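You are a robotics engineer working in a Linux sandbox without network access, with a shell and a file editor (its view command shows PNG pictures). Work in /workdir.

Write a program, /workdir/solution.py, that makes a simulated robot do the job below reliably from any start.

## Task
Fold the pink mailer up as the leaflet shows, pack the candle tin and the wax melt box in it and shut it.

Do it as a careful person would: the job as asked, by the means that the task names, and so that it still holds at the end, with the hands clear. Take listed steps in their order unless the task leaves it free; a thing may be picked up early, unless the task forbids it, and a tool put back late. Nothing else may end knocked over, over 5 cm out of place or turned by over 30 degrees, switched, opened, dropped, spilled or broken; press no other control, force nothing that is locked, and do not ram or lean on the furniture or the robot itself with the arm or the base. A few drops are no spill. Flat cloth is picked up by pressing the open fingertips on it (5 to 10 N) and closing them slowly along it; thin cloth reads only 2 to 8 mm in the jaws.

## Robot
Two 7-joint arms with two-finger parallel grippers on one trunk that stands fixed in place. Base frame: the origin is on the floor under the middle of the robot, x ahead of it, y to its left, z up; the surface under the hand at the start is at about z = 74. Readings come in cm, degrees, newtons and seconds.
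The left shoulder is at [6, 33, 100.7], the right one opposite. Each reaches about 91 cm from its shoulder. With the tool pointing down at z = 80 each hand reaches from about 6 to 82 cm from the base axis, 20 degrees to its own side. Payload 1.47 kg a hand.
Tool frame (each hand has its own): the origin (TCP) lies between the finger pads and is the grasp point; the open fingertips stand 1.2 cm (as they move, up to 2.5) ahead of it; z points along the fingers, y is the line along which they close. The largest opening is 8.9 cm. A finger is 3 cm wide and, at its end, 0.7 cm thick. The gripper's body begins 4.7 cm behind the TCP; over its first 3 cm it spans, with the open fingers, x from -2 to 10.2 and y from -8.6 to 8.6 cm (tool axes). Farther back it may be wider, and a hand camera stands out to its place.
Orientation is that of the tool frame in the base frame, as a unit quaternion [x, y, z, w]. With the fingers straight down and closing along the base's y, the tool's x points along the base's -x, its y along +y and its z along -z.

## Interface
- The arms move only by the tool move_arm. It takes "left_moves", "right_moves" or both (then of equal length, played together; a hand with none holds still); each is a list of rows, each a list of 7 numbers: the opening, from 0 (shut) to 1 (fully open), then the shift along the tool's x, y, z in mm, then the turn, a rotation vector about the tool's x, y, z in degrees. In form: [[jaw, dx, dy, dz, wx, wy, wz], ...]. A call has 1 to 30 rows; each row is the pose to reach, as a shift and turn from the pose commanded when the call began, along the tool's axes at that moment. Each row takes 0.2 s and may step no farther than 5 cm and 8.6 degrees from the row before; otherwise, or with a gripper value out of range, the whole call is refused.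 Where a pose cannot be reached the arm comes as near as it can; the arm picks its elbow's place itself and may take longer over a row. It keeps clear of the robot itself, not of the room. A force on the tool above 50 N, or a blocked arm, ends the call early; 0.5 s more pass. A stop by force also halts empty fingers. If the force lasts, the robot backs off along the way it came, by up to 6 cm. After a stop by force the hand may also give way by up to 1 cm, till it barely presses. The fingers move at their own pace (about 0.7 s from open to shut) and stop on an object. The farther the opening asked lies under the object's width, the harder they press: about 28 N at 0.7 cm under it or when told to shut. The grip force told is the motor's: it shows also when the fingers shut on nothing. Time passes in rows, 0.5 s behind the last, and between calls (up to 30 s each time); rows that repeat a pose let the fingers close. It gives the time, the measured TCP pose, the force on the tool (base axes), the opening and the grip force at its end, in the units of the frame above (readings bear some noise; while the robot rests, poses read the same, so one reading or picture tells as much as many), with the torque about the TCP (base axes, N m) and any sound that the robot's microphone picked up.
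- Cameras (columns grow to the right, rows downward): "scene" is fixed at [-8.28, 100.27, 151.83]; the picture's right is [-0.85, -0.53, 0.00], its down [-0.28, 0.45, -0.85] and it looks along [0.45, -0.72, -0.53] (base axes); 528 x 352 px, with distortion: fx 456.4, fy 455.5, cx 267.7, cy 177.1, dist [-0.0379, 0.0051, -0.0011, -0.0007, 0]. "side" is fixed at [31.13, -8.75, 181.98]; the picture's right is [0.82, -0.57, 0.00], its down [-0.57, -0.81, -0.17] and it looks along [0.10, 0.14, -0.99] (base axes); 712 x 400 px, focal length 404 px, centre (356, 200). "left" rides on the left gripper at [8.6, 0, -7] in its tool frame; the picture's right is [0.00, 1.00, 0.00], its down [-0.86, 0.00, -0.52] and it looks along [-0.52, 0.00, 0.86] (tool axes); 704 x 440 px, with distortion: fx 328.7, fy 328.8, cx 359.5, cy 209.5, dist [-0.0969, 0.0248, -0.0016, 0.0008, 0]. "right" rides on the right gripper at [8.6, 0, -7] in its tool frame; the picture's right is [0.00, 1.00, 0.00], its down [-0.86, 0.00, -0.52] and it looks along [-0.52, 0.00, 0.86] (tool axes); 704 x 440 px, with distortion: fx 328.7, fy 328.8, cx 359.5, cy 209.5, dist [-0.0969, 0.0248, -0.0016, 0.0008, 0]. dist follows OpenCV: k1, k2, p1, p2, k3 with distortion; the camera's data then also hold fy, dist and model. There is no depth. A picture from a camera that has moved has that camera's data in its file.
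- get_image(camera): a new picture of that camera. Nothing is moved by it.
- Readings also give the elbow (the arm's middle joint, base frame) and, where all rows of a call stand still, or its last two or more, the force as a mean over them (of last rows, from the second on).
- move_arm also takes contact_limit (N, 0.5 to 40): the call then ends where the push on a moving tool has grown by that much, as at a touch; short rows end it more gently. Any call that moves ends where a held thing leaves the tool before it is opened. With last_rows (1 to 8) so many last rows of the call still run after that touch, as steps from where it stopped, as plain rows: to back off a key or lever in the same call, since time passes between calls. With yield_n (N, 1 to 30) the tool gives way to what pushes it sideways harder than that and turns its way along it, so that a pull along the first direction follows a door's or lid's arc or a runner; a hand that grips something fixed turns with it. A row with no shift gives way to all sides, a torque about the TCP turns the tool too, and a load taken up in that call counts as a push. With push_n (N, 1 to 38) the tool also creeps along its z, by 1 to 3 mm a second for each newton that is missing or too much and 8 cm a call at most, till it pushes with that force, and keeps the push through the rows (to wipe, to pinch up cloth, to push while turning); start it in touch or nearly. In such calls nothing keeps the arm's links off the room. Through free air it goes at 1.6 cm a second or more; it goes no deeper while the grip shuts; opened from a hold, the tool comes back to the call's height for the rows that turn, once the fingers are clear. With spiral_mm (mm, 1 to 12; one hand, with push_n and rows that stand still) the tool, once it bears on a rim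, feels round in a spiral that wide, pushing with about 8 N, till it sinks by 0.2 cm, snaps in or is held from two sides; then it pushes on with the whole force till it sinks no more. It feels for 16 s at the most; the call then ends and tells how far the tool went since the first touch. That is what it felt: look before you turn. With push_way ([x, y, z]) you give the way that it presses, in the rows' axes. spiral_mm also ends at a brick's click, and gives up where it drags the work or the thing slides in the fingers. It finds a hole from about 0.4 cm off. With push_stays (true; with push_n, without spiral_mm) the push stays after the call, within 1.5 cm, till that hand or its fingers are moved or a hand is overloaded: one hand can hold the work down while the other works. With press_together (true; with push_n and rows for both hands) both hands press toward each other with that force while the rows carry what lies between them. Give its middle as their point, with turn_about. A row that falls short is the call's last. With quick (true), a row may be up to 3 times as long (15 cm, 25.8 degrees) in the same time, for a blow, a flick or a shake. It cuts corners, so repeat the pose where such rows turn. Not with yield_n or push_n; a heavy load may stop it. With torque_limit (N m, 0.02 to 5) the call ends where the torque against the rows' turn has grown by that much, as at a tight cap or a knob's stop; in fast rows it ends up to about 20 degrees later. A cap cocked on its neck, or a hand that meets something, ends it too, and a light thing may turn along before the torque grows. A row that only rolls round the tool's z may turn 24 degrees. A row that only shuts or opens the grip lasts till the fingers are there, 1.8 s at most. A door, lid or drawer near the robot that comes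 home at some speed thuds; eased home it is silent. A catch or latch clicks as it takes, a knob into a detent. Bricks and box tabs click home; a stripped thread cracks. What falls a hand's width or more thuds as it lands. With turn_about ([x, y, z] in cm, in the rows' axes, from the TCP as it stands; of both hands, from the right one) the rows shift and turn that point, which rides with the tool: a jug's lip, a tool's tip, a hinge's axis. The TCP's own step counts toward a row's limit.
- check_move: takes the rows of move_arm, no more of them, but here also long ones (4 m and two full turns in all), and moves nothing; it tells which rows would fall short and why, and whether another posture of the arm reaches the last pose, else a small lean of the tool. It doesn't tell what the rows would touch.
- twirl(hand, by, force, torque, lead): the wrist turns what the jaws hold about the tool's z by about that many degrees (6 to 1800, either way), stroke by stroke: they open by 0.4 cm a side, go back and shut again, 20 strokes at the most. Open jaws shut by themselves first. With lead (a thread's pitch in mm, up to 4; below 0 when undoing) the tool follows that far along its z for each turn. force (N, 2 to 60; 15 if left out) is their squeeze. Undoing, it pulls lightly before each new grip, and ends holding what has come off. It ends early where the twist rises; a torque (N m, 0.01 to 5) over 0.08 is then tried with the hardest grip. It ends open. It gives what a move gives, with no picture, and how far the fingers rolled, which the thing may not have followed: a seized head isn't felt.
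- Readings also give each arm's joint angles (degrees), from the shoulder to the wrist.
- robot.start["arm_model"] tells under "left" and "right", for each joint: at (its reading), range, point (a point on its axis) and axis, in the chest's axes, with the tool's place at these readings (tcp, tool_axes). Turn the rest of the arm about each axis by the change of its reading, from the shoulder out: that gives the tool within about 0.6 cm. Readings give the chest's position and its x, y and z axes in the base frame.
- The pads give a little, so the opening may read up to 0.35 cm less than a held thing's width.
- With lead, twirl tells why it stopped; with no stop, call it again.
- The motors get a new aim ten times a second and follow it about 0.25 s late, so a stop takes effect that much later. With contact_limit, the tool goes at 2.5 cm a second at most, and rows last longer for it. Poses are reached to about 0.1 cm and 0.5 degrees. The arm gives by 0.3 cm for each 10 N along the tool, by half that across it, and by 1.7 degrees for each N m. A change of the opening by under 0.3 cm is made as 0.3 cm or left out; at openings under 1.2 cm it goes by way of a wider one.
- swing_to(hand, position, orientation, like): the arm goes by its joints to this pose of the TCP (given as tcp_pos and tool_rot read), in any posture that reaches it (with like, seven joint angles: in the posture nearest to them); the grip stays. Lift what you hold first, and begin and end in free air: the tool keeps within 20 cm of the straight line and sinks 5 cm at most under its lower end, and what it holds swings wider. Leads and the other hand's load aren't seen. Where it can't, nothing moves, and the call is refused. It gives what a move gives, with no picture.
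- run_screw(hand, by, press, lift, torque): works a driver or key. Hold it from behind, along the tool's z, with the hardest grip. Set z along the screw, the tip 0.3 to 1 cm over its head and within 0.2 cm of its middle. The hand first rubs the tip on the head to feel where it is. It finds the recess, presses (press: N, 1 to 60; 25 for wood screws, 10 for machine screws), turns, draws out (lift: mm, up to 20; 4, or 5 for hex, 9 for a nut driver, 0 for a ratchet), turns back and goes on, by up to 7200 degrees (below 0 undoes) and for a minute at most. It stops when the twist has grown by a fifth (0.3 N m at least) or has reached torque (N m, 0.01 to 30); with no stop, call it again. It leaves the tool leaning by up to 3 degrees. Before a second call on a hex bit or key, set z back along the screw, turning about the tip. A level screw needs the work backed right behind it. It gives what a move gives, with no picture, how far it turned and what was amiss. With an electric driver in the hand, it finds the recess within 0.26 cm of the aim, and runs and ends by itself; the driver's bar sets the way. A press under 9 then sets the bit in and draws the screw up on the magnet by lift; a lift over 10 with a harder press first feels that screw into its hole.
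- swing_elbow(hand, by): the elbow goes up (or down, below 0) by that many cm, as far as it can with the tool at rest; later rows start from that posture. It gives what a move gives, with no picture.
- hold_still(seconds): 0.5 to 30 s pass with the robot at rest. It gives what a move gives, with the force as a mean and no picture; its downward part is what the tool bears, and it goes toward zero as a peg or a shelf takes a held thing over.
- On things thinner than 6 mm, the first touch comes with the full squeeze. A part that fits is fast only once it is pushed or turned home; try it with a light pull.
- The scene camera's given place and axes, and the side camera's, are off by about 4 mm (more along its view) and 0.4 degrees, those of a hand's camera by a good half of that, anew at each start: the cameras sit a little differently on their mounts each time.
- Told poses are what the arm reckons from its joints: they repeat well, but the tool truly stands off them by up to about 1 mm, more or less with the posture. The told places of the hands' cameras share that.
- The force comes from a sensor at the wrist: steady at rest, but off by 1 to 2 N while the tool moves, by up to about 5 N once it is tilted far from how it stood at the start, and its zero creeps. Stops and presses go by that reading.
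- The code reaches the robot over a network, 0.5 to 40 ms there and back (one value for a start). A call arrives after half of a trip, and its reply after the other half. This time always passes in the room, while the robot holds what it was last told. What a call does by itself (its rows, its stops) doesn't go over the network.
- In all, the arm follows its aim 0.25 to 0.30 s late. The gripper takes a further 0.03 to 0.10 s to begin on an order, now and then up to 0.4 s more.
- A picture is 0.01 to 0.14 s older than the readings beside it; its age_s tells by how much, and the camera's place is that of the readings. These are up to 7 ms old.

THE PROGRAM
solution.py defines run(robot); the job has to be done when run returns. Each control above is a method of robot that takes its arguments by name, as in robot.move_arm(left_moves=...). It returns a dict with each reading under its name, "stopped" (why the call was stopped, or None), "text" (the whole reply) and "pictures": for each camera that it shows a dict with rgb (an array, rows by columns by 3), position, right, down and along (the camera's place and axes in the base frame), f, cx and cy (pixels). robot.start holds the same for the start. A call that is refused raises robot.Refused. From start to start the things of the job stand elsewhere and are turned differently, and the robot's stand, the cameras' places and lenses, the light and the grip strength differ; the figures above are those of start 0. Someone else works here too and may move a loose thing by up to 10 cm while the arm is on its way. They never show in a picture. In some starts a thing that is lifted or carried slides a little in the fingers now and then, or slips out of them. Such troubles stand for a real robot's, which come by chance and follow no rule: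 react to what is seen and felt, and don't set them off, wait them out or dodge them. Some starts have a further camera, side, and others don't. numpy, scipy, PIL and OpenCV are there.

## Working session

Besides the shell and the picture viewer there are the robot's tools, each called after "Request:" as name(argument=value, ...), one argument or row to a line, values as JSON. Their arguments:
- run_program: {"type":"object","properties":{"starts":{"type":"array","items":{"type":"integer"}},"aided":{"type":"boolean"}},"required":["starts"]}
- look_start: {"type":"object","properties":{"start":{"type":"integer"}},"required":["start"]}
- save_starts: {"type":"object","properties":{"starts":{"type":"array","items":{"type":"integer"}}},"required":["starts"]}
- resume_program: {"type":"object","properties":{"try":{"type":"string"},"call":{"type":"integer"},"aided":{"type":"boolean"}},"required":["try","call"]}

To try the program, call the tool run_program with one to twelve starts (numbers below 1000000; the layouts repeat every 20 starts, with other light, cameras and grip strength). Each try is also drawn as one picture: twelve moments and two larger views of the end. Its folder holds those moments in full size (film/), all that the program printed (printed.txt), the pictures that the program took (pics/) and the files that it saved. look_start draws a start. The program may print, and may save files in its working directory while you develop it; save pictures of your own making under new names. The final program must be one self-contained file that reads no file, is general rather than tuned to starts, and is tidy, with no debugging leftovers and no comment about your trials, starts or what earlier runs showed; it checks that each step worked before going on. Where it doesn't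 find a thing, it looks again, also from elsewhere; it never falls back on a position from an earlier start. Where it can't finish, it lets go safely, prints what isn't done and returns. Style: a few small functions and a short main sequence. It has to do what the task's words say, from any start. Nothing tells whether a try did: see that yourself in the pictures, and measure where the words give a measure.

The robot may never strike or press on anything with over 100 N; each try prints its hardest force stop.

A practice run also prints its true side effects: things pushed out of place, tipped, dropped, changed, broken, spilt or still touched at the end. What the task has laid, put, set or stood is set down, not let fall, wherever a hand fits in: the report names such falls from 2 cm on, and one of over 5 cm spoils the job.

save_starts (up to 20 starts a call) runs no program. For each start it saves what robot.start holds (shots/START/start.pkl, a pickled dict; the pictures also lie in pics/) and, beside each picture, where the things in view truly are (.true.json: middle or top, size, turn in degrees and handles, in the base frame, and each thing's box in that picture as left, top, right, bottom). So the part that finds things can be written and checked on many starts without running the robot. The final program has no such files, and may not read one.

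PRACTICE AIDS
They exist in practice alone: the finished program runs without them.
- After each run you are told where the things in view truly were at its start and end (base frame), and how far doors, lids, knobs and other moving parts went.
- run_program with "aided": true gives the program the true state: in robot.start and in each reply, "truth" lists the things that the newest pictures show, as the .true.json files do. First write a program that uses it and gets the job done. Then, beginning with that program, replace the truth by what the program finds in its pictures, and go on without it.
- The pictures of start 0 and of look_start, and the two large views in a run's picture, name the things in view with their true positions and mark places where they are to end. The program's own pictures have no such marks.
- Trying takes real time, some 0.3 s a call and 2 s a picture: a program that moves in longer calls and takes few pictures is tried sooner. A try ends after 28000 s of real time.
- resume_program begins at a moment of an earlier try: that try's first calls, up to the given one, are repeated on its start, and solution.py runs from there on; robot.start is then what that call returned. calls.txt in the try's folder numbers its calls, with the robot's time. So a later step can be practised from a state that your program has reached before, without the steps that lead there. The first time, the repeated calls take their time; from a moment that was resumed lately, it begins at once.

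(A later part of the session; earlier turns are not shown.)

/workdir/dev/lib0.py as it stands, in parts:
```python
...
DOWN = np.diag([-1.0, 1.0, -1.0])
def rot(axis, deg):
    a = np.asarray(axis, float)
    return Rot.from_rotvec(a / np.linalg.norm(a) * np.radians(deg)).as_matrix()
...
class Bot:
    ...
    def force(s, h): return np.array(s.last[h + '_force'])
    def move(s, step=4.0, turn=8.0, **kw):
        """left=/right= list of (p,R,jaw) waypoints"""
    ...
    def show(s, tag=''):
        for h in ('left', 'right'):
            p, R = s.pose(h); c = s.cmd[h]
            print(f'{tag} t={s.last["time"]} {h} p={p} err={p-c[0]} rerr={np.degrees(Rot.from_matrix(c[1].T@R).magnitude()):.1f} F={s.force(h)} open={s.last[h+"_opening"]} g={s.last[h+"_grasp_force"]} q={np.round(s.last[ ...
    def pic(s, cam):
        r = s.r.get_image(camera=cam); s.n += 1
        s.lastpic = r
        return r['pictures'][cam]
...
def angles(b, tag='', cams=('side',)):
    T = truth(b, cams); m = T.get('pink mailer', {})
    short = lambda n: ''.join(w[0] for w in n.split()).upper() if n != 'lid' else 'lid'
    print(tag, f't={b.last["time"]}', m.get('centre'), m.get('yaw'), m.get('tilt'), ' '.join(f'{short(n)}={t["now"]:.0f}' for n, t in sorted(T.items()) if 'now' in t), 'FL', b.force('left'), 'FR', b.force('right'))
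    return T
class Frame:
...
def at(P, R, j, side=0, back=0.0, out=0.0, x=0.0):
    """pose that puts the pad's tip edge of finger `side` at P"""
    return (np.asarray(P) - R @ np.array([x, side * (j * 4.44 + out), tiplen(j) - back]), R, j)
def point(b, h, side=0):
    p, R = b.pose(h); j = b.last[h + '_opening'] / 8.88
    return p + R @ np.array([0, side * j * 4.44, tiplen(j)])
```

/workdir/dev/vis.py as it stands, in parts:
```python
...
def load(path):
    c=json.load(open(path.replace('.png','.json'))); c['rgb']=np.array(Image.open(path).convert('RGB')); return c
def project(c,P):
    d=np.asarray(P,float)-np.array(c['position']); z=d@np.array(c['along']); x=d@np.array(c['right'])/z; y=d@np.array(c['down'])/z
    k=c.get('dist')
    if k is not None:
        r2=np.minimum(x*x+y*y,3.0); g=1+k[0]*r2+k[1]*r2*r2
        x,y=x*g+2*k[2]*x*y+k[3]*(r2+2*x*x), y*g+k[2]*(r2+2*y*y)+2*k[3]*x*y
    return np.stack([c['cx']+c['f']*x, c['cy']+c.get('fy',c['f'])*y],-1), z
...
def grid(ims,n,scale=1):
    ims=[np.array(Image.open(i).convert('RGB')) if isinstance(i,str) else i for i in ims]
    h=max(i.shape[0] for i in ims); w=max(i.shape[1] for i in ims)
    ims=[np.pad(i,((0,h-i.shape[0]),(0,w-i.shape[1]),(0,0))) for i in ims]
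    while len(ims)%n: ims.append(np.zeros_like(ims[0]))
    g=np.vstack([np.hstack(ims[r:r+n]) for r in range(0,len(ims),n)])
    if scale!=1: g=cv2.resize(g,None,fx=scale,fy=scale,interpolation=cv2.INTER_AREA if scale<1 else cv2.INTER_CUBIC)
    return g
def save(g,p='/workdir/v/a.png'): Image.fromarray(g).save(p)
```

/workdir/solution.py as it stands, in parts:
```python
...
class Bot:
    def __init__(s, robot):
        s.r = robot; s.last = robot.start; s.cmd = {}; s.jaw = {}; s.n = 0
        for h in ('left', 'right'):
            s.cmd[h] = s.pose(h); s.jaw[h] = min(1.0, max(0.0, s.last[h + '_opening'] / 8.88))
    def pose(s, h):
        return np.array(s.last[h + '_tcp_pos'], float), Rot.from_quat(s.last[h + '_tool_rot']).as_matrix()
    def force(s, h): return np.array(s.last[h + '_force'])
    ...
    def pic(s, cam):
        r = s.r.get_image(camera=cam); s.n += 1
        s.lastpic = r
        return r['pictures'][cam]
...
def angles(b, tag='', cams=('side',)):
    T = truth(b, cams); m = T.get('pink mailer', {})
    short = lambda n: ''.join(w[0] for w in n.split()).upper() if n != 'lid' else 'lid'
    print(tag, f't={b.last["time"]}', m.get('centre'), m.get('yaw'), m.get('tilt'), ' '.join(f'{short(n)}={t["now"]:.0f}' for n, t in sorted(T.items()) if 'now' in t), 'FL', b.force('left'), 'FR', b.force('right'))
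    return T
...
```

```bash
cd /workdir
cat >> dev/lib0.py <<'EOF'
def T(yaw, tu=0.0, tv=0.0):
    """tool down with camera yaw; hand leans toward +u by tu and toward +v by tv"""
    return rot(Y, tu) @ rot(X, -tv) @ rot(Z, yaw) @ DOWN
def roll(b, **by):
    n = int(np.ceil(max(abs(v) for v in by.values()) / 23))
    b.last = b.r.move_arm(**{h + '_moves': [[b.jaw[h], 0, 0, 0, 0, 0, -a * k / n] for k in range(1, n + 1)] for h, a in by.items()})
    for h, a in by.items(): b.cmd[h] = (b.cmd[h][0], b.cmd[h][1] @ rot(Z, -a))
def hold(b, h, P, R, n=15):
    b.move(**{h: at(P - [0, 0, 1.0], R, 0.0)}, contact_limit=5)
    b.move(**{h: [(None, None, None)] * 3}, push_n=n, push_stays=True, push_way=list(R.T @ -Z))
EOF
cat > dev/e1.py <<'EOF'
def run(robot):
    b = Bot(robot)
    b.move(left=([45, 22, 95], T(0), 1.0), right=([45, -8, 100], T(90, 0, -58.7), 1.0)); b.show()
    b.pic('right')
    b.move(left=[(None, None, 0.0)] * 4); b.pic('right')
    roll(b, left=90); b.pic('right')
    roll(b, left=90); b.pic('right')
    b.move(left=[(None, None, 0.5)] * 3)
    roll(b, left=90); b.pic('right')
    b.move(left=[(None, None, 1.0)] * 3); b.pic('right'); b.show()
    M = Frame(39.6, 17.5, 3)
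    L = lambda P: M.R.T @ (P - M.o)
    Rl = M.R @ T(270, 0, 15)
    R = M.R @ T(90, -8, 0); j = 0.4; s = 1
    print(R[:, 1])
    b.move(left=at(M(2, 8, 6), Rl, 0.0), right=at(M(-13.3, -5, 6), R, j, s))
    b.move(left=at(M(2, 8, 0.8), Rl, 0.0), right=at(M(-13.3, -5, 0.7), R, j, s))
    hold(b, 'left', M(2, 8, 0.3), Rl); b.show()
    b.move(right=at(M(-13.3, -5, 0.12), R, j, s))
    b.move(right=at(M(-12.0, -5, 0.12), R, j, s), contact_limit=4, step=0.15)
    P = L(point(b, 'right', s)); print('edge', P, b.force('right'))
    arc = lambda a, r: M(-5.65 - r * np.cos(np.radians(a)), -5, 0.12 + r * np.sin(np.radians(a)))
    r0 = -5.65 - P[0] - 0.12
    b.move(right=[at(arc(0, r0), R, j, s)] * 2); print(b.force('right'))
    for a0 in (0, 20, 40):
        b.move(right=[at(arc(a, r0), R, j, s) for a in range(a0 + 4, a0 + 21, 4)])
        print(a0 + 20, L(point(b, 'right', s)), b.force('right'))
    angles(b, 'up', ('right',))
    b.move(right=[at(arc(60, r0 + 0.5), R, j, s), at(arc(50, r0 + 1), R, j, s), at(arc(30, r0 + 1), R, j, s)])
    angles(b, 'released', ('right',))
    for top in (90, 110, 135):
        b.move(right=[at(arc(a, 5.5), M.R @ T(90, -max(15, 50 - a / 2)), j, s) for a in range(30 if top == 90 else 70, top + 1, 5)] + [(None, None, None)] * 2)
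        angles(b, f'at {top}', ('right',)); print(b.last['right_mean force'])
        b.move(right=[at(arc(a, 5.5), M.R @ T(90, -max(15, 50 - a / 2)), j, s) for a in np.linspace(top, 55, 5)] + [(None, None, None)] * 2)
        angles(b, f'released', ('right',)); print(b.last['right_mean force'])
    b.last = robot.hold_still(seconds=5)
    angles(b, f'later', ('right',))
EOF
cat dev/lib0.py dev/e1.py > solution.py
```

```text
(no output)
```

Request:
run_program(
  starts=[9],
  aided=true,
)

```text
start 9: the program crashed; ended at 30 s after 28 calls; force stops 0; side effects: mailer left side is still touched; picture: runs/008_start9/film.png
truly, at the start (base frame, cm): pink mailer middle [39.6, 17.5, 74.1], turned -87.0 degrees; candle tin middle [43.9, -16.3, 75.3], turned 21.0 degrees; pink mailer inside top [40.0, 17.5, 74.3], turned -87.0 degrees; wax melt box middle [65.0, -4.6, 75.0], turned -135.0 degrees; pink mailer right inner wall middle [40.7, -2.8, 74.1], turned to 0.0 degrees (shut 90.0, open 0.0); pink mailer left outer wall middle [38.9, 30.2, 74.1], turned to -0.0 degrees (shut 90.0, open 0.0); pink mailer right wall top middle [40.5, 0.9, 74.1], turned to 0.0 degrees (shut 90.0, open 0.0); pink mailer left wall top middle [38.7, 34.0, 74.1], turned to 0.0 degrees (shut 90.0, open 0.0); red pillar candle middle [35.9, -34.0, 77.5], turned 90.0 degrees; pink mailer left front ear middle [30.0, 28.5, 74.1], turned to -0.0 degrees (shut 90.0, open 0.0); pink mailer left back ear middle [47.9, 29.5, 74.1], turned to 0.0 degrees (shut 90.0, open 0.0); pink mailer front wall middle [30.5, 17.0, 74.1], turned to 0.0 degrees (shut 90.0, open 0.0); pink mailer back wall middle [48.7, 18.0, 74.1], turned to -0.0 degrees (shut 90.0, open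 0.0); pink mailer left inner wall middle [38.5, 37.7, 74.1], turned to 0.0 degrees (shut 90.0, open 0.0); pink mailer right outer wall middle [40.3, 4.7, 74.1], turned to -0.0 degrees (shut 90.0, open 0.0); pink mailer right back ear middle [49.2, 6.5, 74.1], turned to 0.0 degrees (shut 90.0, open 0.0)
truly, at the end (base frame, cm): pink mailer middle [39.7, 17.4, 74.2], turned -87.0 degrees; candle tin middle [43.9, -16.3, 75.3], turned 21.0 degrees; pink mailer inside top [40.1, 17.5, 74.3], turned -87.0 degrees; wax melt box middle [65.0, -4.6, 75.0], turned -135.0 degrees; pink mailer left outer wall middle [39.0, 30.2, 74.1], turned to 0.0 degrees (shut 90.0, open 0.0); pink mailer left wall top middle [38.8, 34.0, 74.1], turned to 0.0 degrees (shut 90.0, open 0.0); pink mailer right front ear middle [31.3, 5.5, 74.2], turned to -0.0 degrees (shut 90.0, open 0.0); pink mailer left back ear middle [48.0, 29.4, 74.2], turned to 0.1 degrees (shut 90.0, open 0.0); pink mailer right outer wall middle [40.4, 4.7, 74.2], turned to -0.0 degrees (shut 90.0, open 0.0); pink mailer left front ear middle [30.1, 28.5, 74.2], turned to 0.0 degrees (shut 90.0, open 0.0); pink mailer front wall middle [30.6, 17.0, 74.2], turned to 0.0 degrees (shut 90.0, open 0.0); pink mailer left inner wall middle [38.6, 37.7, 74.2], turned to -0.0 degrees (shut 90.0, open 0.0); pink mailer right wall top middle [40.6, 0.9, 74.2], turned to 0.0 degrees (shut 90.0, open 0.0); pink mailer back wall middle [48.8, 17.9, 74.2], turned to 0.0 degrees (shut 90.0, open 0.0); pink mailer right inner wall middle [40.8, -2.8, 74.2], turned to 0.0 degrees (shut 90.0, open 0.0); pink mailer right back ear middle [49.2, 6.4, 74.2], turned to -0.0 degrees (shut 90.0, open 0.0)
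truly, parts that move: pink mailer right inner wall turns from 90 (shut) to 0 (open) degrees: 0 at the start, 0 to 0 on the way, 0 at the end; pink mailer left outer wall turns from 90 (shut) to 0 (open) degrees: -0 at the start, -0 to -0 on the way, 0 at the end; pink mailer right wall top turns from 90 (shut) to 0 (open) degrees: 0 at the start, 0 to 0 on the way, 0 at the end; pink mailer left wall top turns from 90 (shut) to 0 (open) degrees: 0 at the start, 0 to 0 on the way, 0 at the end; pink mailer left front ear turns from 90 (shut) to 0 (open) degrees: -0 at the start, -0 to -0 on the way, 0 at the end; pink mailer left back ear turns from 90 (shut) to 0 (open) degrees: 0 at the start, 0 to 0.1 on the way, 0.1 at the end; pink mailer front wall turns from 90 (shut) to 0 (open) degrees: 0 at the start, 0 to 0 on the way, 0 at the end; pink mailer back wall turns from 90 (shut) to 0 (open) degrees: -0 at the start, -0 to -0 on the way, 0 at the end
 t=2.9 left p=[44.09 22.44 97.06] err=[-0.91  0.44  2.06] rerr=0.2 F=[0.  0.  0.3] open=8.9 g=0.0 q=[  64  -20  -44  131  -15   65 -152]
 t=2.9 right p=[ 44.67  -9.24 101.15] err=[-0.33 -1.24  1.15] rerr=22.1 F=[ 0.   0.  -0.2] open=8.9 g=0.0 q=[ 120 -116  -60  138  -81   81 -175]
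 t=12.5 left p=[44.12 22.37 97.08] err=[-0.88  0.37  2.08] rerr=0.2 F=[-0.3  0.1  0. ] open=8.83 g=0.1 q=[ 27 -14 -10 131  -3  63 108]
 t=12.5 right p=[ 44.66  -9.3  101.2 ] err=[-0.34 -1.3   1.2 ] rerr=22.4 F=[ 0.2  0.3 -0.3] open=8.9 g=0.2 q=[ 119 -116  -60  138  -81   81 -175]
[-0.99 -0.05 -0.14]
 t=18.4 left p=[40.33 26.6  76.96] err=[-0.82  0.38  1.3 ] rerr=0.3 F=[-9.3  1.8 27. ] open=0.0 g=22.2 q=[ 31   3 -24 154  38  26  66]
 t=18.4 right p=[31.3  10.05 79.39] err=[ 3.3  -1.84  2.03] rerr=20.7 F=[ 0.4 -0.1  0.3] open=3.55 g=0.0 q=[ 175  -77  -93  110  -75   87 -152]
edge [-9.37 -7.06  2.14] [ 0.  -0.2  0.2]
[0.1 0.  0.2]
20 [-6.33 -7.99  2.9 ] [ 0.3 -0.6  0.1]
40 [-5.59 -8.09  3.94] [ 0.2 -0.2 -0.1]
60 [-4.54 -8.42  4.56] [-0.1  0.1  0.3]
up t=27.4 [39.7, 17.4, 74.2] -87.0 0 BW=0 FW=0 LBE=0 LFE=0 LIW=-0 LOW=0 LWT=0 RBE=-0 RFE=-0 RIW=0 ROW=-0 RWT=0 FL [-4.5  1.8 14.8] FR [-0.1  0.1  0.3]
released t=28.7 [39.7, 17.4, 74.2] -87.0 0 BW=0 FW=0 LBE=0 LFE=0 LIW=-0 LOW=0 LWT=0 RBE=-0 RFE=-0 RIW=0 ROW=-0 RWT=0 FL [-4.2  1.7 14.6] FR [ 0.3 -0.2  0.3]
at 90 t=29.7 [39.7, 17.4, 74.2] -87.0 0 BW=0 FW=0 LBE=0 LFE=0 LIW=-0 LOW=0 LWT=0 RBE=-0 RFE=-0 RIW=0 ROW=-0 RWT=0 FL [-4.   0.  14.4] FR [0.2 0.1 0.1]
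Traceback (most recent call last):
  File "solution.py", line 120, in run
    angles(b, f'at {top}', ('right',)); print(b.last['right_mean force'])
                                              ~~~~~~^^^^^^^^^^^^^^^^^^^^
KeyError: 'right_mean force'
```

```bash
cd /workdir; d=$(ls -d runs/* | tail -1); python3 -c "
import sys; sys.path.insert(0,'dev')
from vis import *
f=sorted(glob.glob('$d/pics/*_right.png'))[1:]
print(f)
save(grid([load(x)['rgb'][::-1,::-1] for x in f[:8]],2,1))
"
```

```text
['runs/008_start9/pics/002_right.png', 'runs/008_start9/pics/004_right.png', 'runs/008_start9/pics/007_right.png', 'runs/008_start9/pics/009_right.png', 'runs/008_start9/pics/012_right.png', 'runs/008_start9/pics/015_right.png', 'runs/008_start9/pics/028_right.png', 'runs/008_start9/pics/030_right.png', 'runs/008_start9/pics/033_right.png']
```

View /workdir/v/a.png

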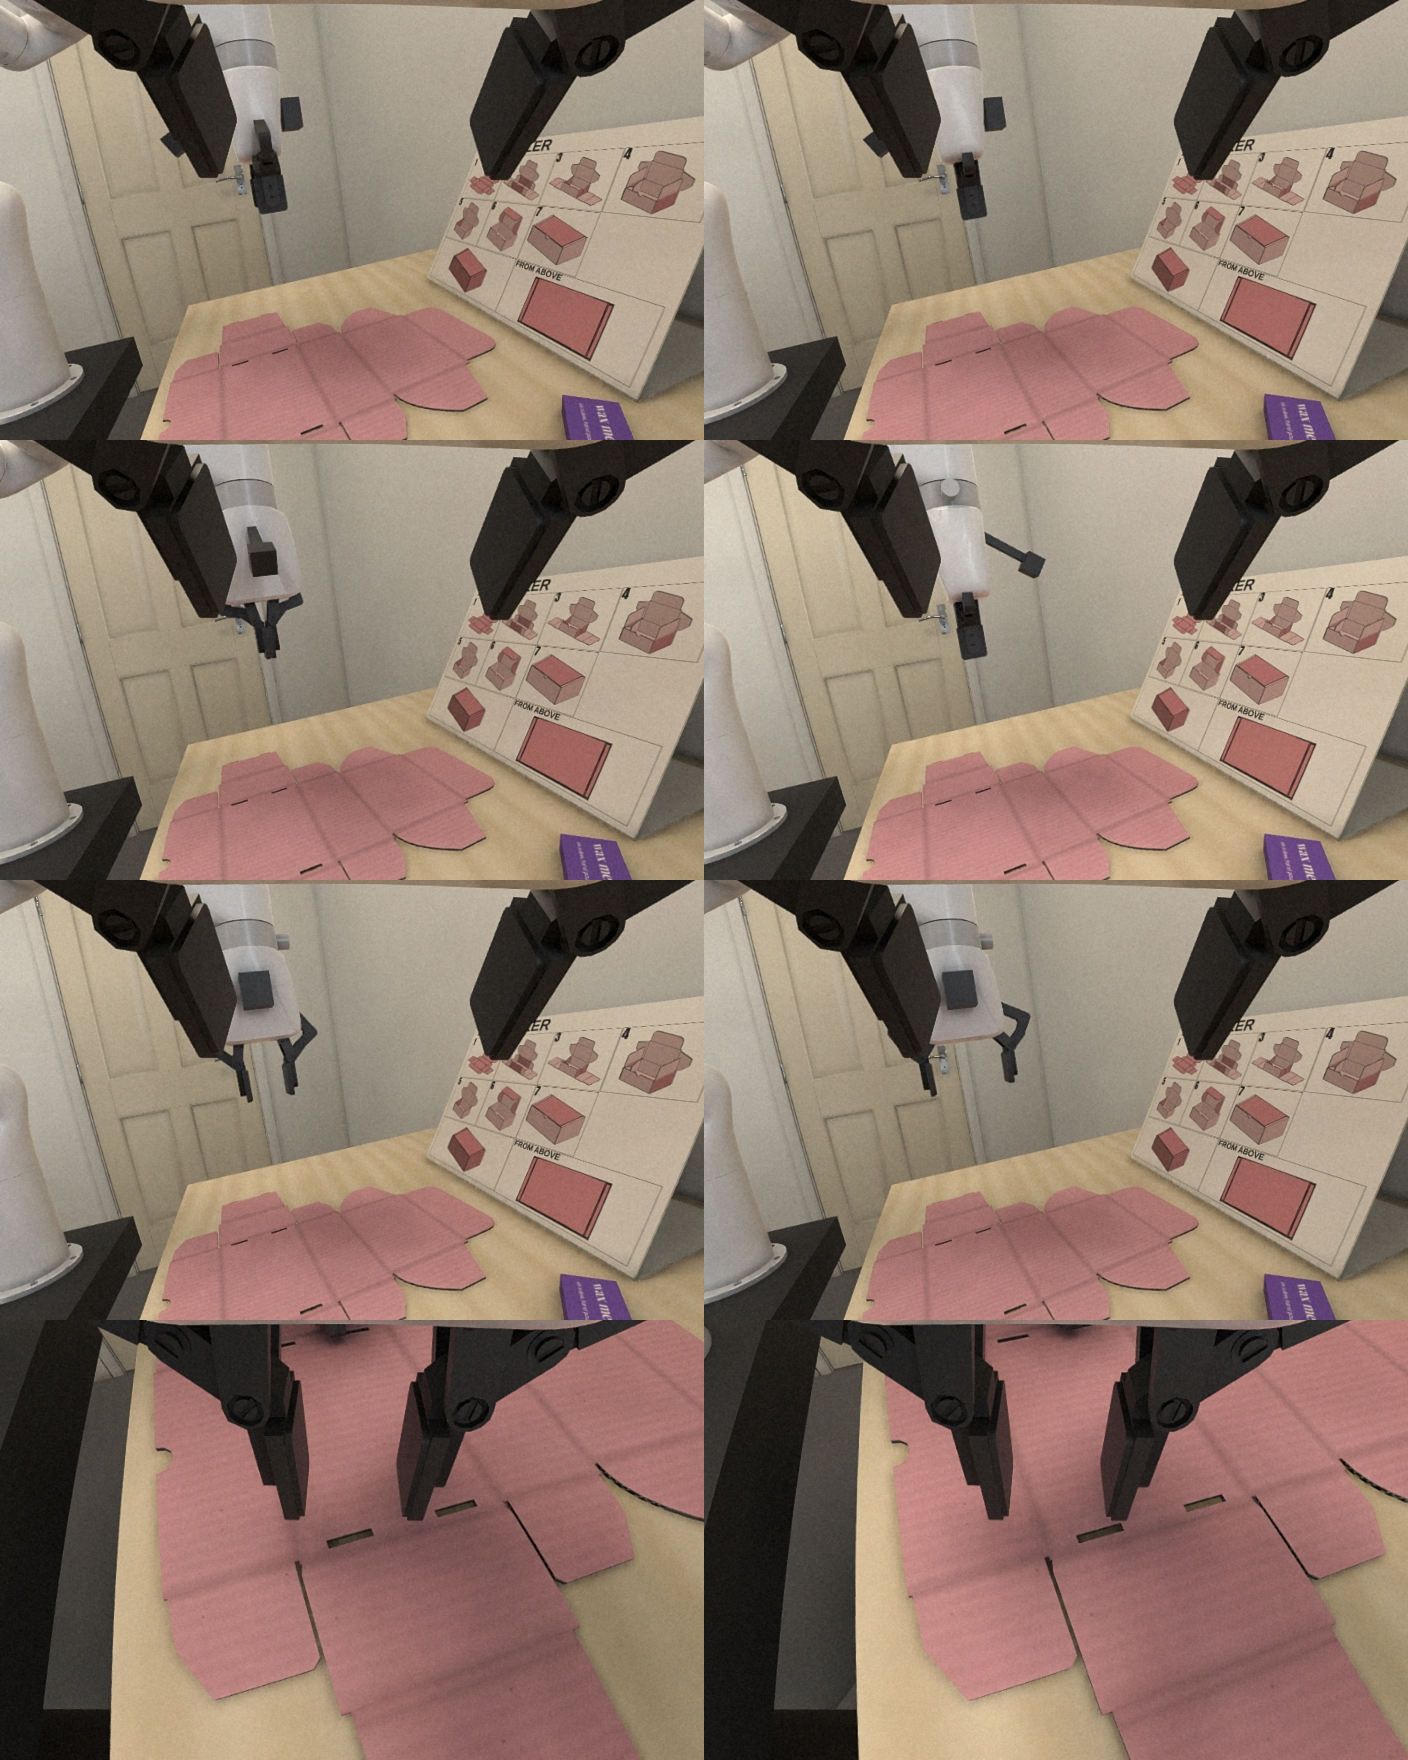

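```bash
cd /workdir; python3 -c "
import sys; sys.path.insert(0,'dev')
from vis import *
d='runs/008_start9/pics/'
o=[]
res=0.05
for n in ['002','004','007','009','012','015']:
    c=load(d+n+'_right.png')
    xs=np.arange(-12,12,res); zs=np.arange(26,-4,-res)
    P=np.array([44.1,22.4,97.07])+zs[:,None,None]*np.array([0,0,1.])+xs[None,:,None]*np.array([1.,0,0])
    px,_=project(c,P); px=px.astype(np.float32)
    im=cv2.remap(c['rgb'],px[...,0],px[...,1],cv2.INTER_CUBIC)
    im=np.clip(255*(im/200.)**0.7,0,255).astype(np.uint8)
    for z in range(-2,26,2):
        r=int(round((26-z)/res)); im[r,::5]=(0,0,255); cv2.putText(im,str(z),(2,r-2),0,0.4,(0,0,160),1)
    for x in range(-10,12,2):
        r=int(round((x+12)/res)); im[::5,r]=(0,0,255); cv2.putText(im,str(x),(r+2,12),0,0.4,(0,0,160),1)
    o.append(im)
save(grid(o,3))
"
```

```text
(no output)
```

View /workdir/v/a.png

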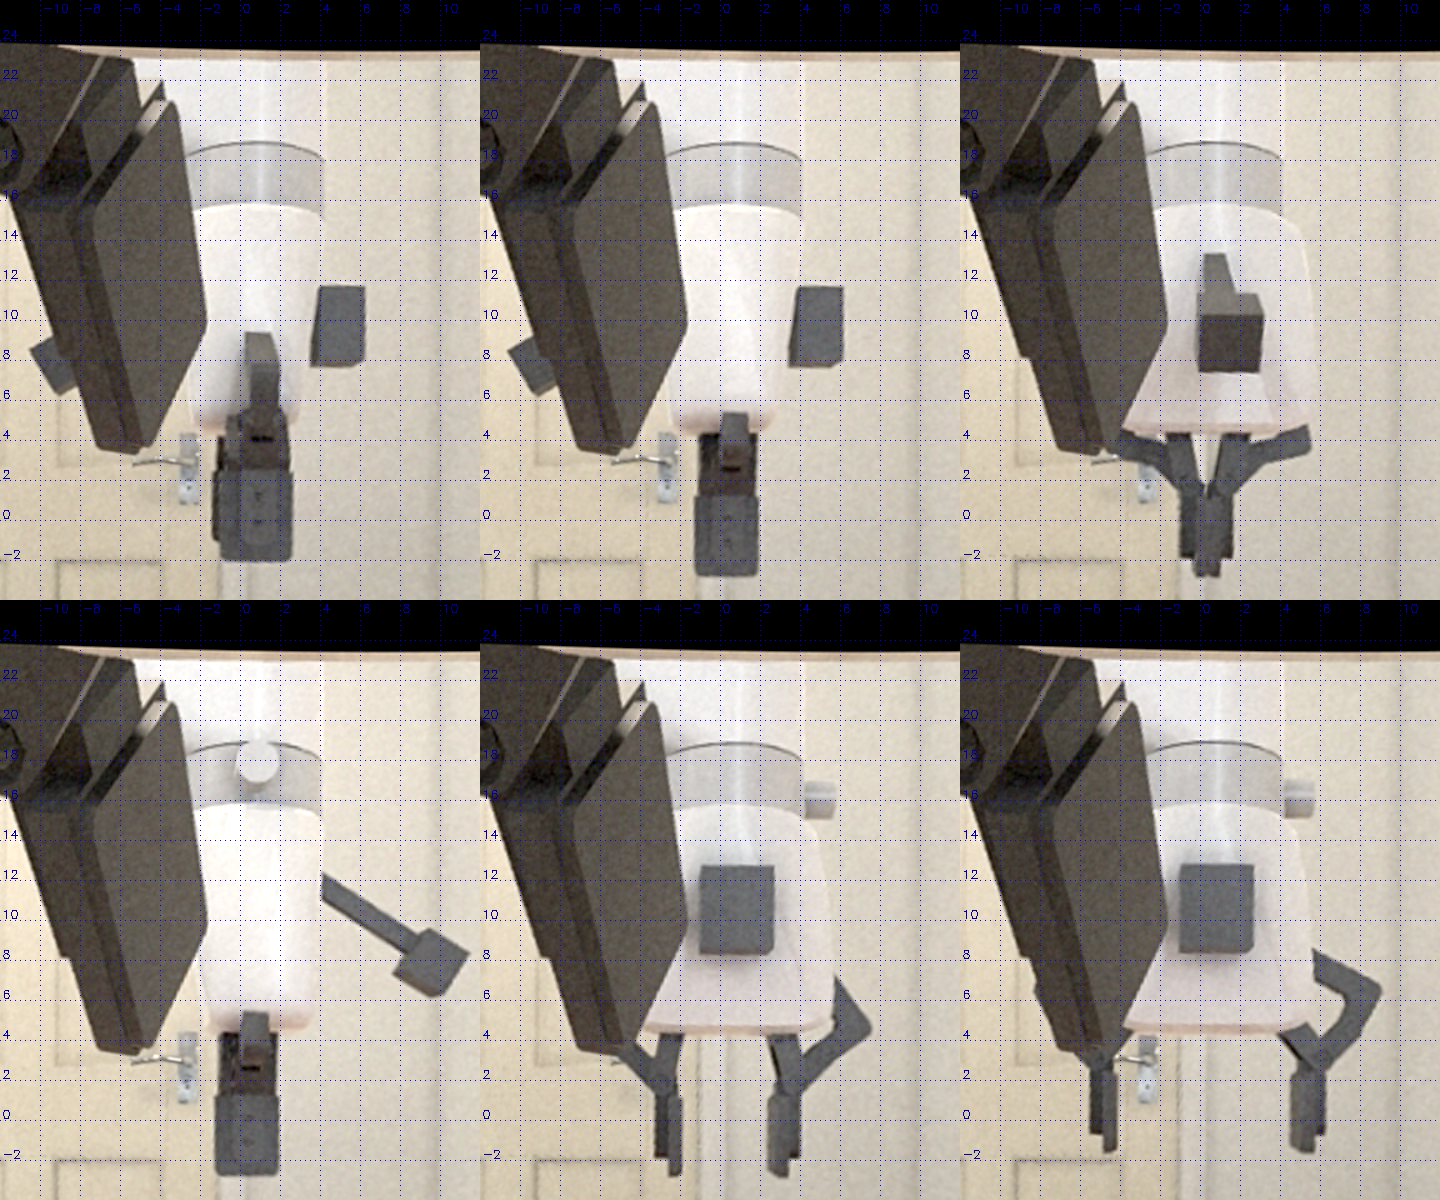

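```bash
cd /workdir
cat > dev/lib0.py <<'EOF'
import numpy as np, cv2, json, time
from scipy.spatial.transform import Rotation as Rot
np.set_printoptions(precision=2, suppress=True, linewidth=160)
DOWN = np.diag([-1.0, 1.0, -1.0])
X, Y, Z = np.eye(3)
HANDS = ('left', 'right')
def rot(axis, deg): return Rot.from_rotvec(np.asarray(axis, float) * np.radians(deg)).as_matrix()
def ang(A, B): return np.degrees(Rot.from_matrix(A.T @ B).magnitude())
def T(yaw, tu=0.0, tv=0.0):
    """tool down with camera yaw; hand leans toward +u by tu and toward +v by tv"""
    return rot(Y, tu) @ rot(X, -tv) @ rot(Z, yaw) @ DOWN
def tiplen(j): return float(np.interp(j, [0, .125, .25, .375, .5, .625, .75, .875, 1], [2.44, 2.5, 2.51, 2.46, 2.36, 2.21, 2.0, 1.68, 1.22]))
def at(P, R, j, side=0, back=0.0, out=0.0, x=0.0):
    return (np.asarray(P) - R @ np.array([x, side * (j * 4.44 + out), tiplen(j) - back]), R, j)
class Frame:
    def __init__(s, x, y, yaw, z=74.0): s.o = np.array([x, y, z], float); s.R = rot(Z, yaw); s.yaw = yaw
    def __call__(s, u, v, h=0.0): return s.o + s.R @ np.array([u, v, h], float)
    def inv(s, P): return s.R.T @ (P - s.o)
class Short(Exception): pass
class Bot:
    def __init__(s, robot):
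        s.r = robot; s.last = robot.start; s.cmd = {}; s.jaw = {}; s.n = 0; s.log = open('log.txt', 'w')
        for h in HANDS:
            s.cmd[h] = s.pose(h); s.jaw[h] = min(1.0, max(0.0, s.last[h + '_opening'] / 8.88))
    def pose(s, h): return np.array(s.last[h + '_tcp_pos'], float), Rot.from_quat(s.last[h + '_tool_rot']).as_matrix()
    def force(s, h): return np.array(s.last.get(h + '_mean force', s.last[h + '_force']))
    def call(s, name, **kw):
        r = getattr(s.r, name)(**kw); s.n += 1
        if 'time' in r and name != 'check_move': s.last = r
        odd = [l for l in r['text'].split('\n') if not l.startswith(('time', 'left_', 'right_', 'chest', 'left joints', 'right joints', 'taken'))]
        if odd: print('  #', s.n, ' | '.join(odd).replace('the force on the tool changed by as much as was asked; the commanded pose now lies on the row\'s line, as far along as the tool got', 'touch')[:260])
        if name != 'get_image':
            s.log.write(f'{s.n} {name} t={s.last["time"]} {odd}\n' + ''.join(f'   {h} p={s.pose(h)[0]} F={s.force(h)} open={s.last[h+"_opening"]} g={s.last[h+"_grasp_force"]} q={np.round(s.last[h+"_joint angles"]).astype(int)}\n' for h in HANDS)); s.log.flush()
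        return r
    def move(s, step=4.5, turn=8.3, **kw):
        paths = {h: kw.pop(h) for h in HANDS if h in kw}
        paths = {h: (w if isinstance(w, list) else [w]) for h, w in paths.items() if w is not None}
        N = max(len(w) for w in paths.values())
        dense = {h: [] for h in paths}; cur = {h: (*s.cmd[h], s.jaw[h]) for h in paths}
        for i in range(N):
            nxt = {}; n = 1
            for h, w in paths.items():
                t = w[min(i, len(w) - 1)]; c = cur[h]
                nxt[h] = (c[0] if t[0] is None else np.array(t[0], float), c[1] if t[1] is None else t[1], c[2] if t[2] is None else t[2])
                n = max(n, np.ceil(np.linalg.norm(nxt[h][0] - c[0]) / step - 1e-6), np.ceil(ang(c[1], nxt[h][1]) / turn - 1e-6))
            for h in paths:
                c, t = cur[h], nxt[h]; rv = Rot.from_matrix(c[1].T @ t[1]).as_rotvec()
                for k in range(1, int(n) + 1):
                    u = k / n
                    dense[h].append((c[0] + u * (t[0] - c[0]), c[1] @ Rot.from_rotvec(u * rv).as_matrix(), c[2] + u * (t[2] - c[2])))
            cur = nxt
        M = len(next(iter(dense.values())))
        for a in range(0, M, 30):
            args = {}
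            for h in dense:
                p0, R0 = s.cmd[h]
                args[h + '_moves'] = [[float(np.clip(j,0,1)), *map(float, 10 * R0.T @ (p - p0)), *map(float, np.degrees(Rot.from_matrix(R0.T @ R).as_rotvec()))] for p, R, j in dense[h][a:a + 30]]
            s.call('move_arm', **args, **kw)
            for h in dense:
                p, R, j = dense[h][a:a + 30][-1]; s.jaw[h] = j; q, Q = s.pose(h)
                e, re, f = np.linalg.norm(q - p), ang(R, Q), np.linalg.norm(s.force(h))
                free = f < 2.5 and (e > 0.15 or re > 0.7)
                s.cmd[h] = (q, Q) if s.last['stopped'] or free or 'push_n' in kw else (p, R)
                if not s.last['stopped'] and (e > 1.0 or re > 4) and 'push_n' not in kw:
                    s.show(); raise Short(f'{h} err {q-p} {re:.1f}')
            if s.last['stopped']: break
        return s.last['stopped']
    def show(s, tag=''):
        for h in HANDS:
            p, R = s.pose(h)
            print(f'{tag} t={s.last["time"]} {h} p={p} F={s.force(h)} open={s.last[h+"_opening"]} g={s.last[h+"_grasp_force"]} q={np.round(s.last[h+"_joint angles"]).astype(int)}')
    def pic(s, cam):
        s.lastpic = s.call('get_image', camera=cam)
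        return s.lastpic['pictures'][cam]
STAY = (None, None, None)
def truth(b, cams=('side',)):
    T = {}
    for c in cams:
        b.pic(c)
        for t in b.lastpic.get('truth', []): T[t['name'].replace('pink mailer ', '')] = t
    return T
def angles(b, tag='', cams=('side',), all=False):
    T = truth(b, cams); m = T.get('pink mailer', {})
    short = lambda n: ''.join(w[0] for w in n.split()).upper() if n != 'lid' else 'lid'
    print(f'[{b.n}]', tag, f't={b.last["time"]}', m.get('centre'), m.get('yaw'), m.get('tilt'), ' '.join(f'{short(n)}={t["now"]:.1f}' for n, t in sorted(T.items()) if 'now' in t and (all or abs(t['now']) > 0.7)), 'FL', b.force('left'), 'FR', b.force('right'))
    return T
def point(b, h, side=0):
    p, R = b.pose(h); j = b.last[h + '_opening'] / 8.88
    return p + R @ np.array([0, side * j * 4.44, tiplen(j)])
def roll(b, **by):
    n = int(np.ceil(max(abs(v) for v in by.values()) / 23.5))
    b.call('move_arm', **{h + '_moves': [[b.jaw[h], 0, 0, 0, 0, 0, -a * k / n] for k in range(1, n + 1)] for h, a in by.items()})
    for h, a in by.items(): b.cmd[h] = (b.cmd[h][0], b.cmd[h][1] @ rot(Z, -a))
def hold(b, h, P, R, n=15):
    b.move(**{h: at(P - [0, 0, 1.0], R, 0.0)}, contact_limit=5, step=0.25)
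    b.move(**{h: [STAY] * 3}, push_n=n, push_stays=True, push_way=list(R.T @ -Z))
EOF
cat > dev/e1.py <<'EOF'
def run(robot):
    b = Bot(robot)
    roll(b, left=270, right=-270)
    M = Frame(39.6, 17.5, 3)
    Rl = M.R @ T(270, 0, 15)
    R = M.R @ T(90, -8, 0); j = 0.4; s = 1
    b.move(left=at(M(2, 7.5, 6), Rl, 0.0), right=at(M(-13.3, -5, 6), R, j, s))
    b.move(left=at(M(2, 7.5, 1.0), Rl, 0.0), right=at(M(-13.3, -5, 0.7), R, j, s))
    hold(b, 'left', M(2, 7.5, 0.3), Rl); b.show()
    b.move(right=at(M(-13.3, -5, 0.12), R, j, s))
    b.move(right=at(M(-12.0, -5, 0.12), R, j, s), contact_limit=4, step=0.15)
    P = M.inv(point(b, 'right', s)); print('edge', P, b.force('right'))
    arc = lambda a, r: M(-5.65 - r * np.cos(np.radians(a)), -5, 0.12 + r * np.sin(np.radians(a)))
    r0 = -5.65 - P[0] - 0.12
    b.move(right=[at(arc(0, r0), R, j, s)] * 2); print(b.force('right'))
    for a0 in (0, 20, 40):
        b.move(right=[at(arc(a, r0), R, j, s) for a in range(a0 + 4, a0 + 21, 4)])
        print(a0 + 20, M.inv(point(b, 'right', s)), b.force('right'))
    angles(b, 'up', ('right',))
    b.move(right=[at(arc(60, r0 + 0.5), R, j, s), at(arc(50, r0 + 1), R, j, s), at(arc(30, r0 + 1), R, j, s)])
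    angles(b, 'released', ('right',))
    for top in (90, 110, 135):
        b.move(right=[at(arc(a, 5.5), M.R @ T(90, -max(15, 50 - a / 2)), j, s) for a in range(30 if top == 90 else 70, top + 1, 5)] + [STAY] * 2)
        angles(b, f'at {top}', ('right',))
        b.move(right=[at(arc(a, 5.5), M.R @ T(90, -max(15, 50 - a / 2)), j, s) for a in np.linspace(top, 55, 5)] + [STAY] * 2)
        angles(b, f'released', ('right',))
    b.call('hold_still', seconds=5)
    angles(b, f'later', ('right',))
EOF
cat dev/lib0.py dev/e1.py > solution.py
```

```text
(no output)
```

Request:
run_program(
  starts=[9],
  aided=true,
)

```text
start 9: the program ran to its end; ended at 44 s after 28 calls; force stops 0; side effects: mailer is still touched; picture: runs/009_start9/film.png
truly, at the start (base frame, cm): pink mailer middle [39.6, 17.5, 74.1], turned -87.0 degrees; candle tin middle [43.9, -16.3, 75.3], turned 21.0 degrees; pink mailer inside top [40.0, 17.5, 74.3], turned -87.0 degrees; wax melt box middle [65.0, -4.6, 75.0], turned -135.0 degrees; pink mailer right inner wall middle [40.7, -2.8, 74.1], turned to 0.0 degrees (shut 90.0, open 0.0); pink mailer left outer wall middle [38.9, 30.2, 74.1], turned to -0.0 degrees (shut 90.0, open 0.0); pink mailer right wall top middle [40.5, 0.9, 74.1], turned to 0.0 degrees (shut 90.0, open 0.0); pink mailer left wall top middle [38.7, 34.0, 74.1], turned to 0.0 degrees (shut 90.0, open 0.0); red pillar candle middle [35.9, -34.0, 77.5], turned 90.0 degrees; pink mailer left front ear middle [30.0, 28.5, 74.1], turned to -0.0 degrees (shut 90.0, open 0.0); pink mailer left back ear middle [47.9, 29.5, 74.1], turned to 0.0 degrees (shut 90.0, open 0.0); pink mailer front wall middle [30.5, 17.0, 74.1], turned to 0.0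 degrees (shut 90.0, open 0.0); pink mailer back wall middle [48.7, 18.0, 74.1], turned to -0.0 degrees (shut 90.0, open 0.0); pink mailer left inner wall middle [38.5, 37.7, 74.1], turned to 0.0 degrees (shut 90.0, open 0.0); pink mailer right outer wall middle [40.3, 4.7, 74.1], turned to -0.0 degrees (shut 90.0, open 0.0); pink mailer right back ear middle [49.2, 6.5, 74.1], turned to 0.0 degrees (shut 90.0, open 0.0)
truly, at the end (base frame, cm): pink mailer middle [39.7, 17.5, 74.1], turned -87.0 degrees; candle tin middle [43.9, -16.3, 75.3], turned 21.0 degrees; pink mailer inside top [40.1, 17.5, 74.3], turned -87.0 degrees; wax melt box middle [65.0, -4.6, 75.0], turned -135.0 degrees; pink mailer left outer wall middle [39.0, 30.2, 74.1], turned to 0.0 degrees (shut 90.0, open 0.0); pink mailer left back ear middle [48.0, 29.4, 74.2], turned to 0.0 degrees (shut 90.0, open 0.0); pink mailer front wall middle [30.6, 17.0, 74.2], turned to 0.0 degrees (shut 90.0, open 0.0); pink mailer left wall top middle [38.8, 34.0, 74.2], turned to -0.0 degrees (shut 90.0, open 0.0); pink mailer right front ear middle [31.3, 5.5, 74.2], turned to -0.0 degrees (shut 90.0, open 0.0); pink mailer back wall middle [48.8, 17.9, 74.1], turned to 0.0 degrees (shut 90.0, open 0.0); pink mailer left front ear middle [30.1, 28.5, 74.2], turned to 0.0 degrees (shut 90.0, open 0.0); pink mailer left inner wall middle [38.6, 37.7, 74.2], turned to -0.0 degrees (shut 90.0, open 0.0); pink mailer right outer wall middle [40.4, 4.7, 74.2], turned to -0.0 degrees (shut 90.0, open 0.0); pink mailer right wall top middle [40.6, 0.9, 74.2], turned to -0.0 degrees (shut 90.0, open 0.0); pink mailer left lid wing middle [57.1, 29.2, 74.1], turned to 0.0 degrees (shut 90.0, open 0.0); pink mailer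 lid middle [57.7, 18.4, 74.2], turned to -0.0 degrees (shut 90.0, open 0.0)
truly, parts that move: pink mailer right inner wall turns from 90 (shut) to 0 (open) degrees: 0 at the start, 0 to 0 on the way, 0 at the end; pink mailer left outer wall turns from 90 (shut) to 0 (open) degrees: -0 at the start, -0 to -0 on the way, 0 at the end; pink mailer right wall top turns from 90 (shut) to 0 (open) degrees: 0 at the start, 0 to 0 on the way, -0 at the end; pink mailer left wall top turns from 90 (shut) to 0 (open) degrees: 0 at the start, 0 to 0 on the way, -0 at the end; pink mailer left front ear turns from 90 (shut) to 0 (open) degrees: -0 at the start, -0 to -0 on the way, 0 at the end; pink mailer left back ear turns from 90 (shut) to 0 (open) degrees: 0 at the start, 0 to 0 on the way, 0 at the end; pink mailer front wall turns from 90 (shut) to 0 (open) degrees: 0 at the start, 0 to 0 on the way, 0 at the end; pink mailer back wall turns from 90 (shut) to 0 (open) degrees: -0 at the start, -0 to -0 on the way, 0 at the end
  # 4 stopped in row 4 (left hand): touch
 t=10.6 left p=[41.29 25.63 76.87] F=[-4.65  0.3  14.31] open=0.0 g=22.5 q=[  8   4   0 152  36  25  69]
 t=10.6 right p=[27.97 11.86 77.39] F=[0.32 0.07 0.  ] open=3.55 g=0.1 q=[ 68  22  -3 125 -12  30 164]
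edge [-12.14  -4.99   0.31] [-1.6  0.8  2.4]
[-1.6  0.6  2.5]
20 [-11.68  -4.99   2.3 ] [ 0.1  0.1 -0.1]
40 [-10.54  -4.95   4.27] [0.2 0.2 0.1]
60 [-8.87 -5.06  5.71] [-0.4  0.1 -0.1]
[12] up t=19.8 [39.6, 17.5, 74.1] -87.0 0  FL [-4.3  0.6 15.6] FR [-0.4  0.1 -0.1]
[14] released t=21.0 [39.7, 17.5, 74.1] -87.0 0  FL [-3.7  0.3 14.8] FR [0.5 0.3 0. ]
[16] at 90 t=25.3 [39.7, 17.5, 74.1] -87.0 0  FL [-3.89  0.58 15.22] FR [ 0.18  0.28 -0.08]
[18] released t=27.4 [39.7, 17.5, 74.1] -87.0 0  FL [-3.85  0.65 15.09] FR [0.15 0.53 0.13]
[20] at 110 t=30.2 [39.7, 17.5, 74.1] -87.0 0  FL [-3.66  0.55 15.  ] FR [0.14 0.52 0.11]
[22] released t=32.2 [39.7, 17.5, 74.1] -87.0 0  FL [-3.62  0.59 14.92] FR [0.08 0.48 0.22]
[24] at 135 t=36.1 [39.7, 17.5, 74.1] -87.0 0  FL [-3.4   0.53 14.86] FR [0.02 0.23 0.02]
[26] released t=38.2 [39.7, 17.5, 74.1] -87.0 0  FL [-3.36  0.63 14.78] FR [0.21 0.26 0.17]
[28] later t=43.8 [39.7, 17.5, 74.1] -87.0 0  FL [-3.33  0.59 14.83] FR [ 0.36  0.26 -0.06]
```

```bash
cd /workdir; cat > dev/e1.py <<'EOF'
def run(robot):
    b = Bot(robot)
    M = Frame(39.65, 17.5, 3)
    R = M.R @ T(90, -4.5, 0); j = 0.65; s = 1
    b.move(right=[at(M(-13.1, -5, 0.6), R, j, s), STAY])
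    b.move(right=at(M(-13.1, -5, -0.4), R, j, s), contact_limit=4, step=0.15)
    P = M.inv(point(b, 'right', s)); print('table', P, b.force('right')); h0 = P[2] - 0.02
    b.move(right=at(M(-12.0, -5, h0), R, j, s), contact_limit=5, step=0.15)
    P = M.inv(point(b, 'right', s)); print('edge', P, b.force('right'))
    arc = lambda a, r: M(-5.65 - r * np.cos(np.radians(a)), -5, h0 + r * np.sin(np.radians(a)))
    r0 = -5.65 - P[0] - 0.1
    b.move(right=[at(arc(0, r0), R, j, s)] * 2); print(M.inv(point(b, 'right', s)), b.force('right'))
    for a0 in (0, 20, 40):
        b.move(right=[at(arc(a, r0), R, j, s) for a in range(a0 + 4, a0 + 21, 4)])
        print(a0 + 20, M.inv(point(b, 'right', s)), b.force('right'))
    Tr = angles(b, 'up', ('right',))
    if Tr['front wall']['now'] < 30: return
    b.move(right=[at(arc(60, r0 + 0.5), R, j, s), at(arc(50, r0 + 1), R, j, s), at(arc(30, r0 + 1), R, j, s)])
    angles(b, 'released', ('right',)); j = 0.4
    for top in (90, 110, 135):
        b.move(right=[at(arc(a, 5.5), M.R @ T(90, -max(15, 50 - a / 2)), j, s) for a in range(30 if top == 90 else 70, top + 1, 5)] + [STAY] * 2)
        angles(b, f'at {top}', ('right',))
        b.move(right=[at(arc(a, 5.5), M.R @ T(90, -max(15, 50 - a / 2)), j, s) for a in np.linspace(top, 55, 5)] + [STAY] * 2)
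        angles(b, f'released', ('right',))
    b.call('hold_still', seconds=5)
    angles(b, f'later', ('right',))
EOF
cat dev/lib0.py dev/e1.py > solution.py
```

```text
(no output)
```

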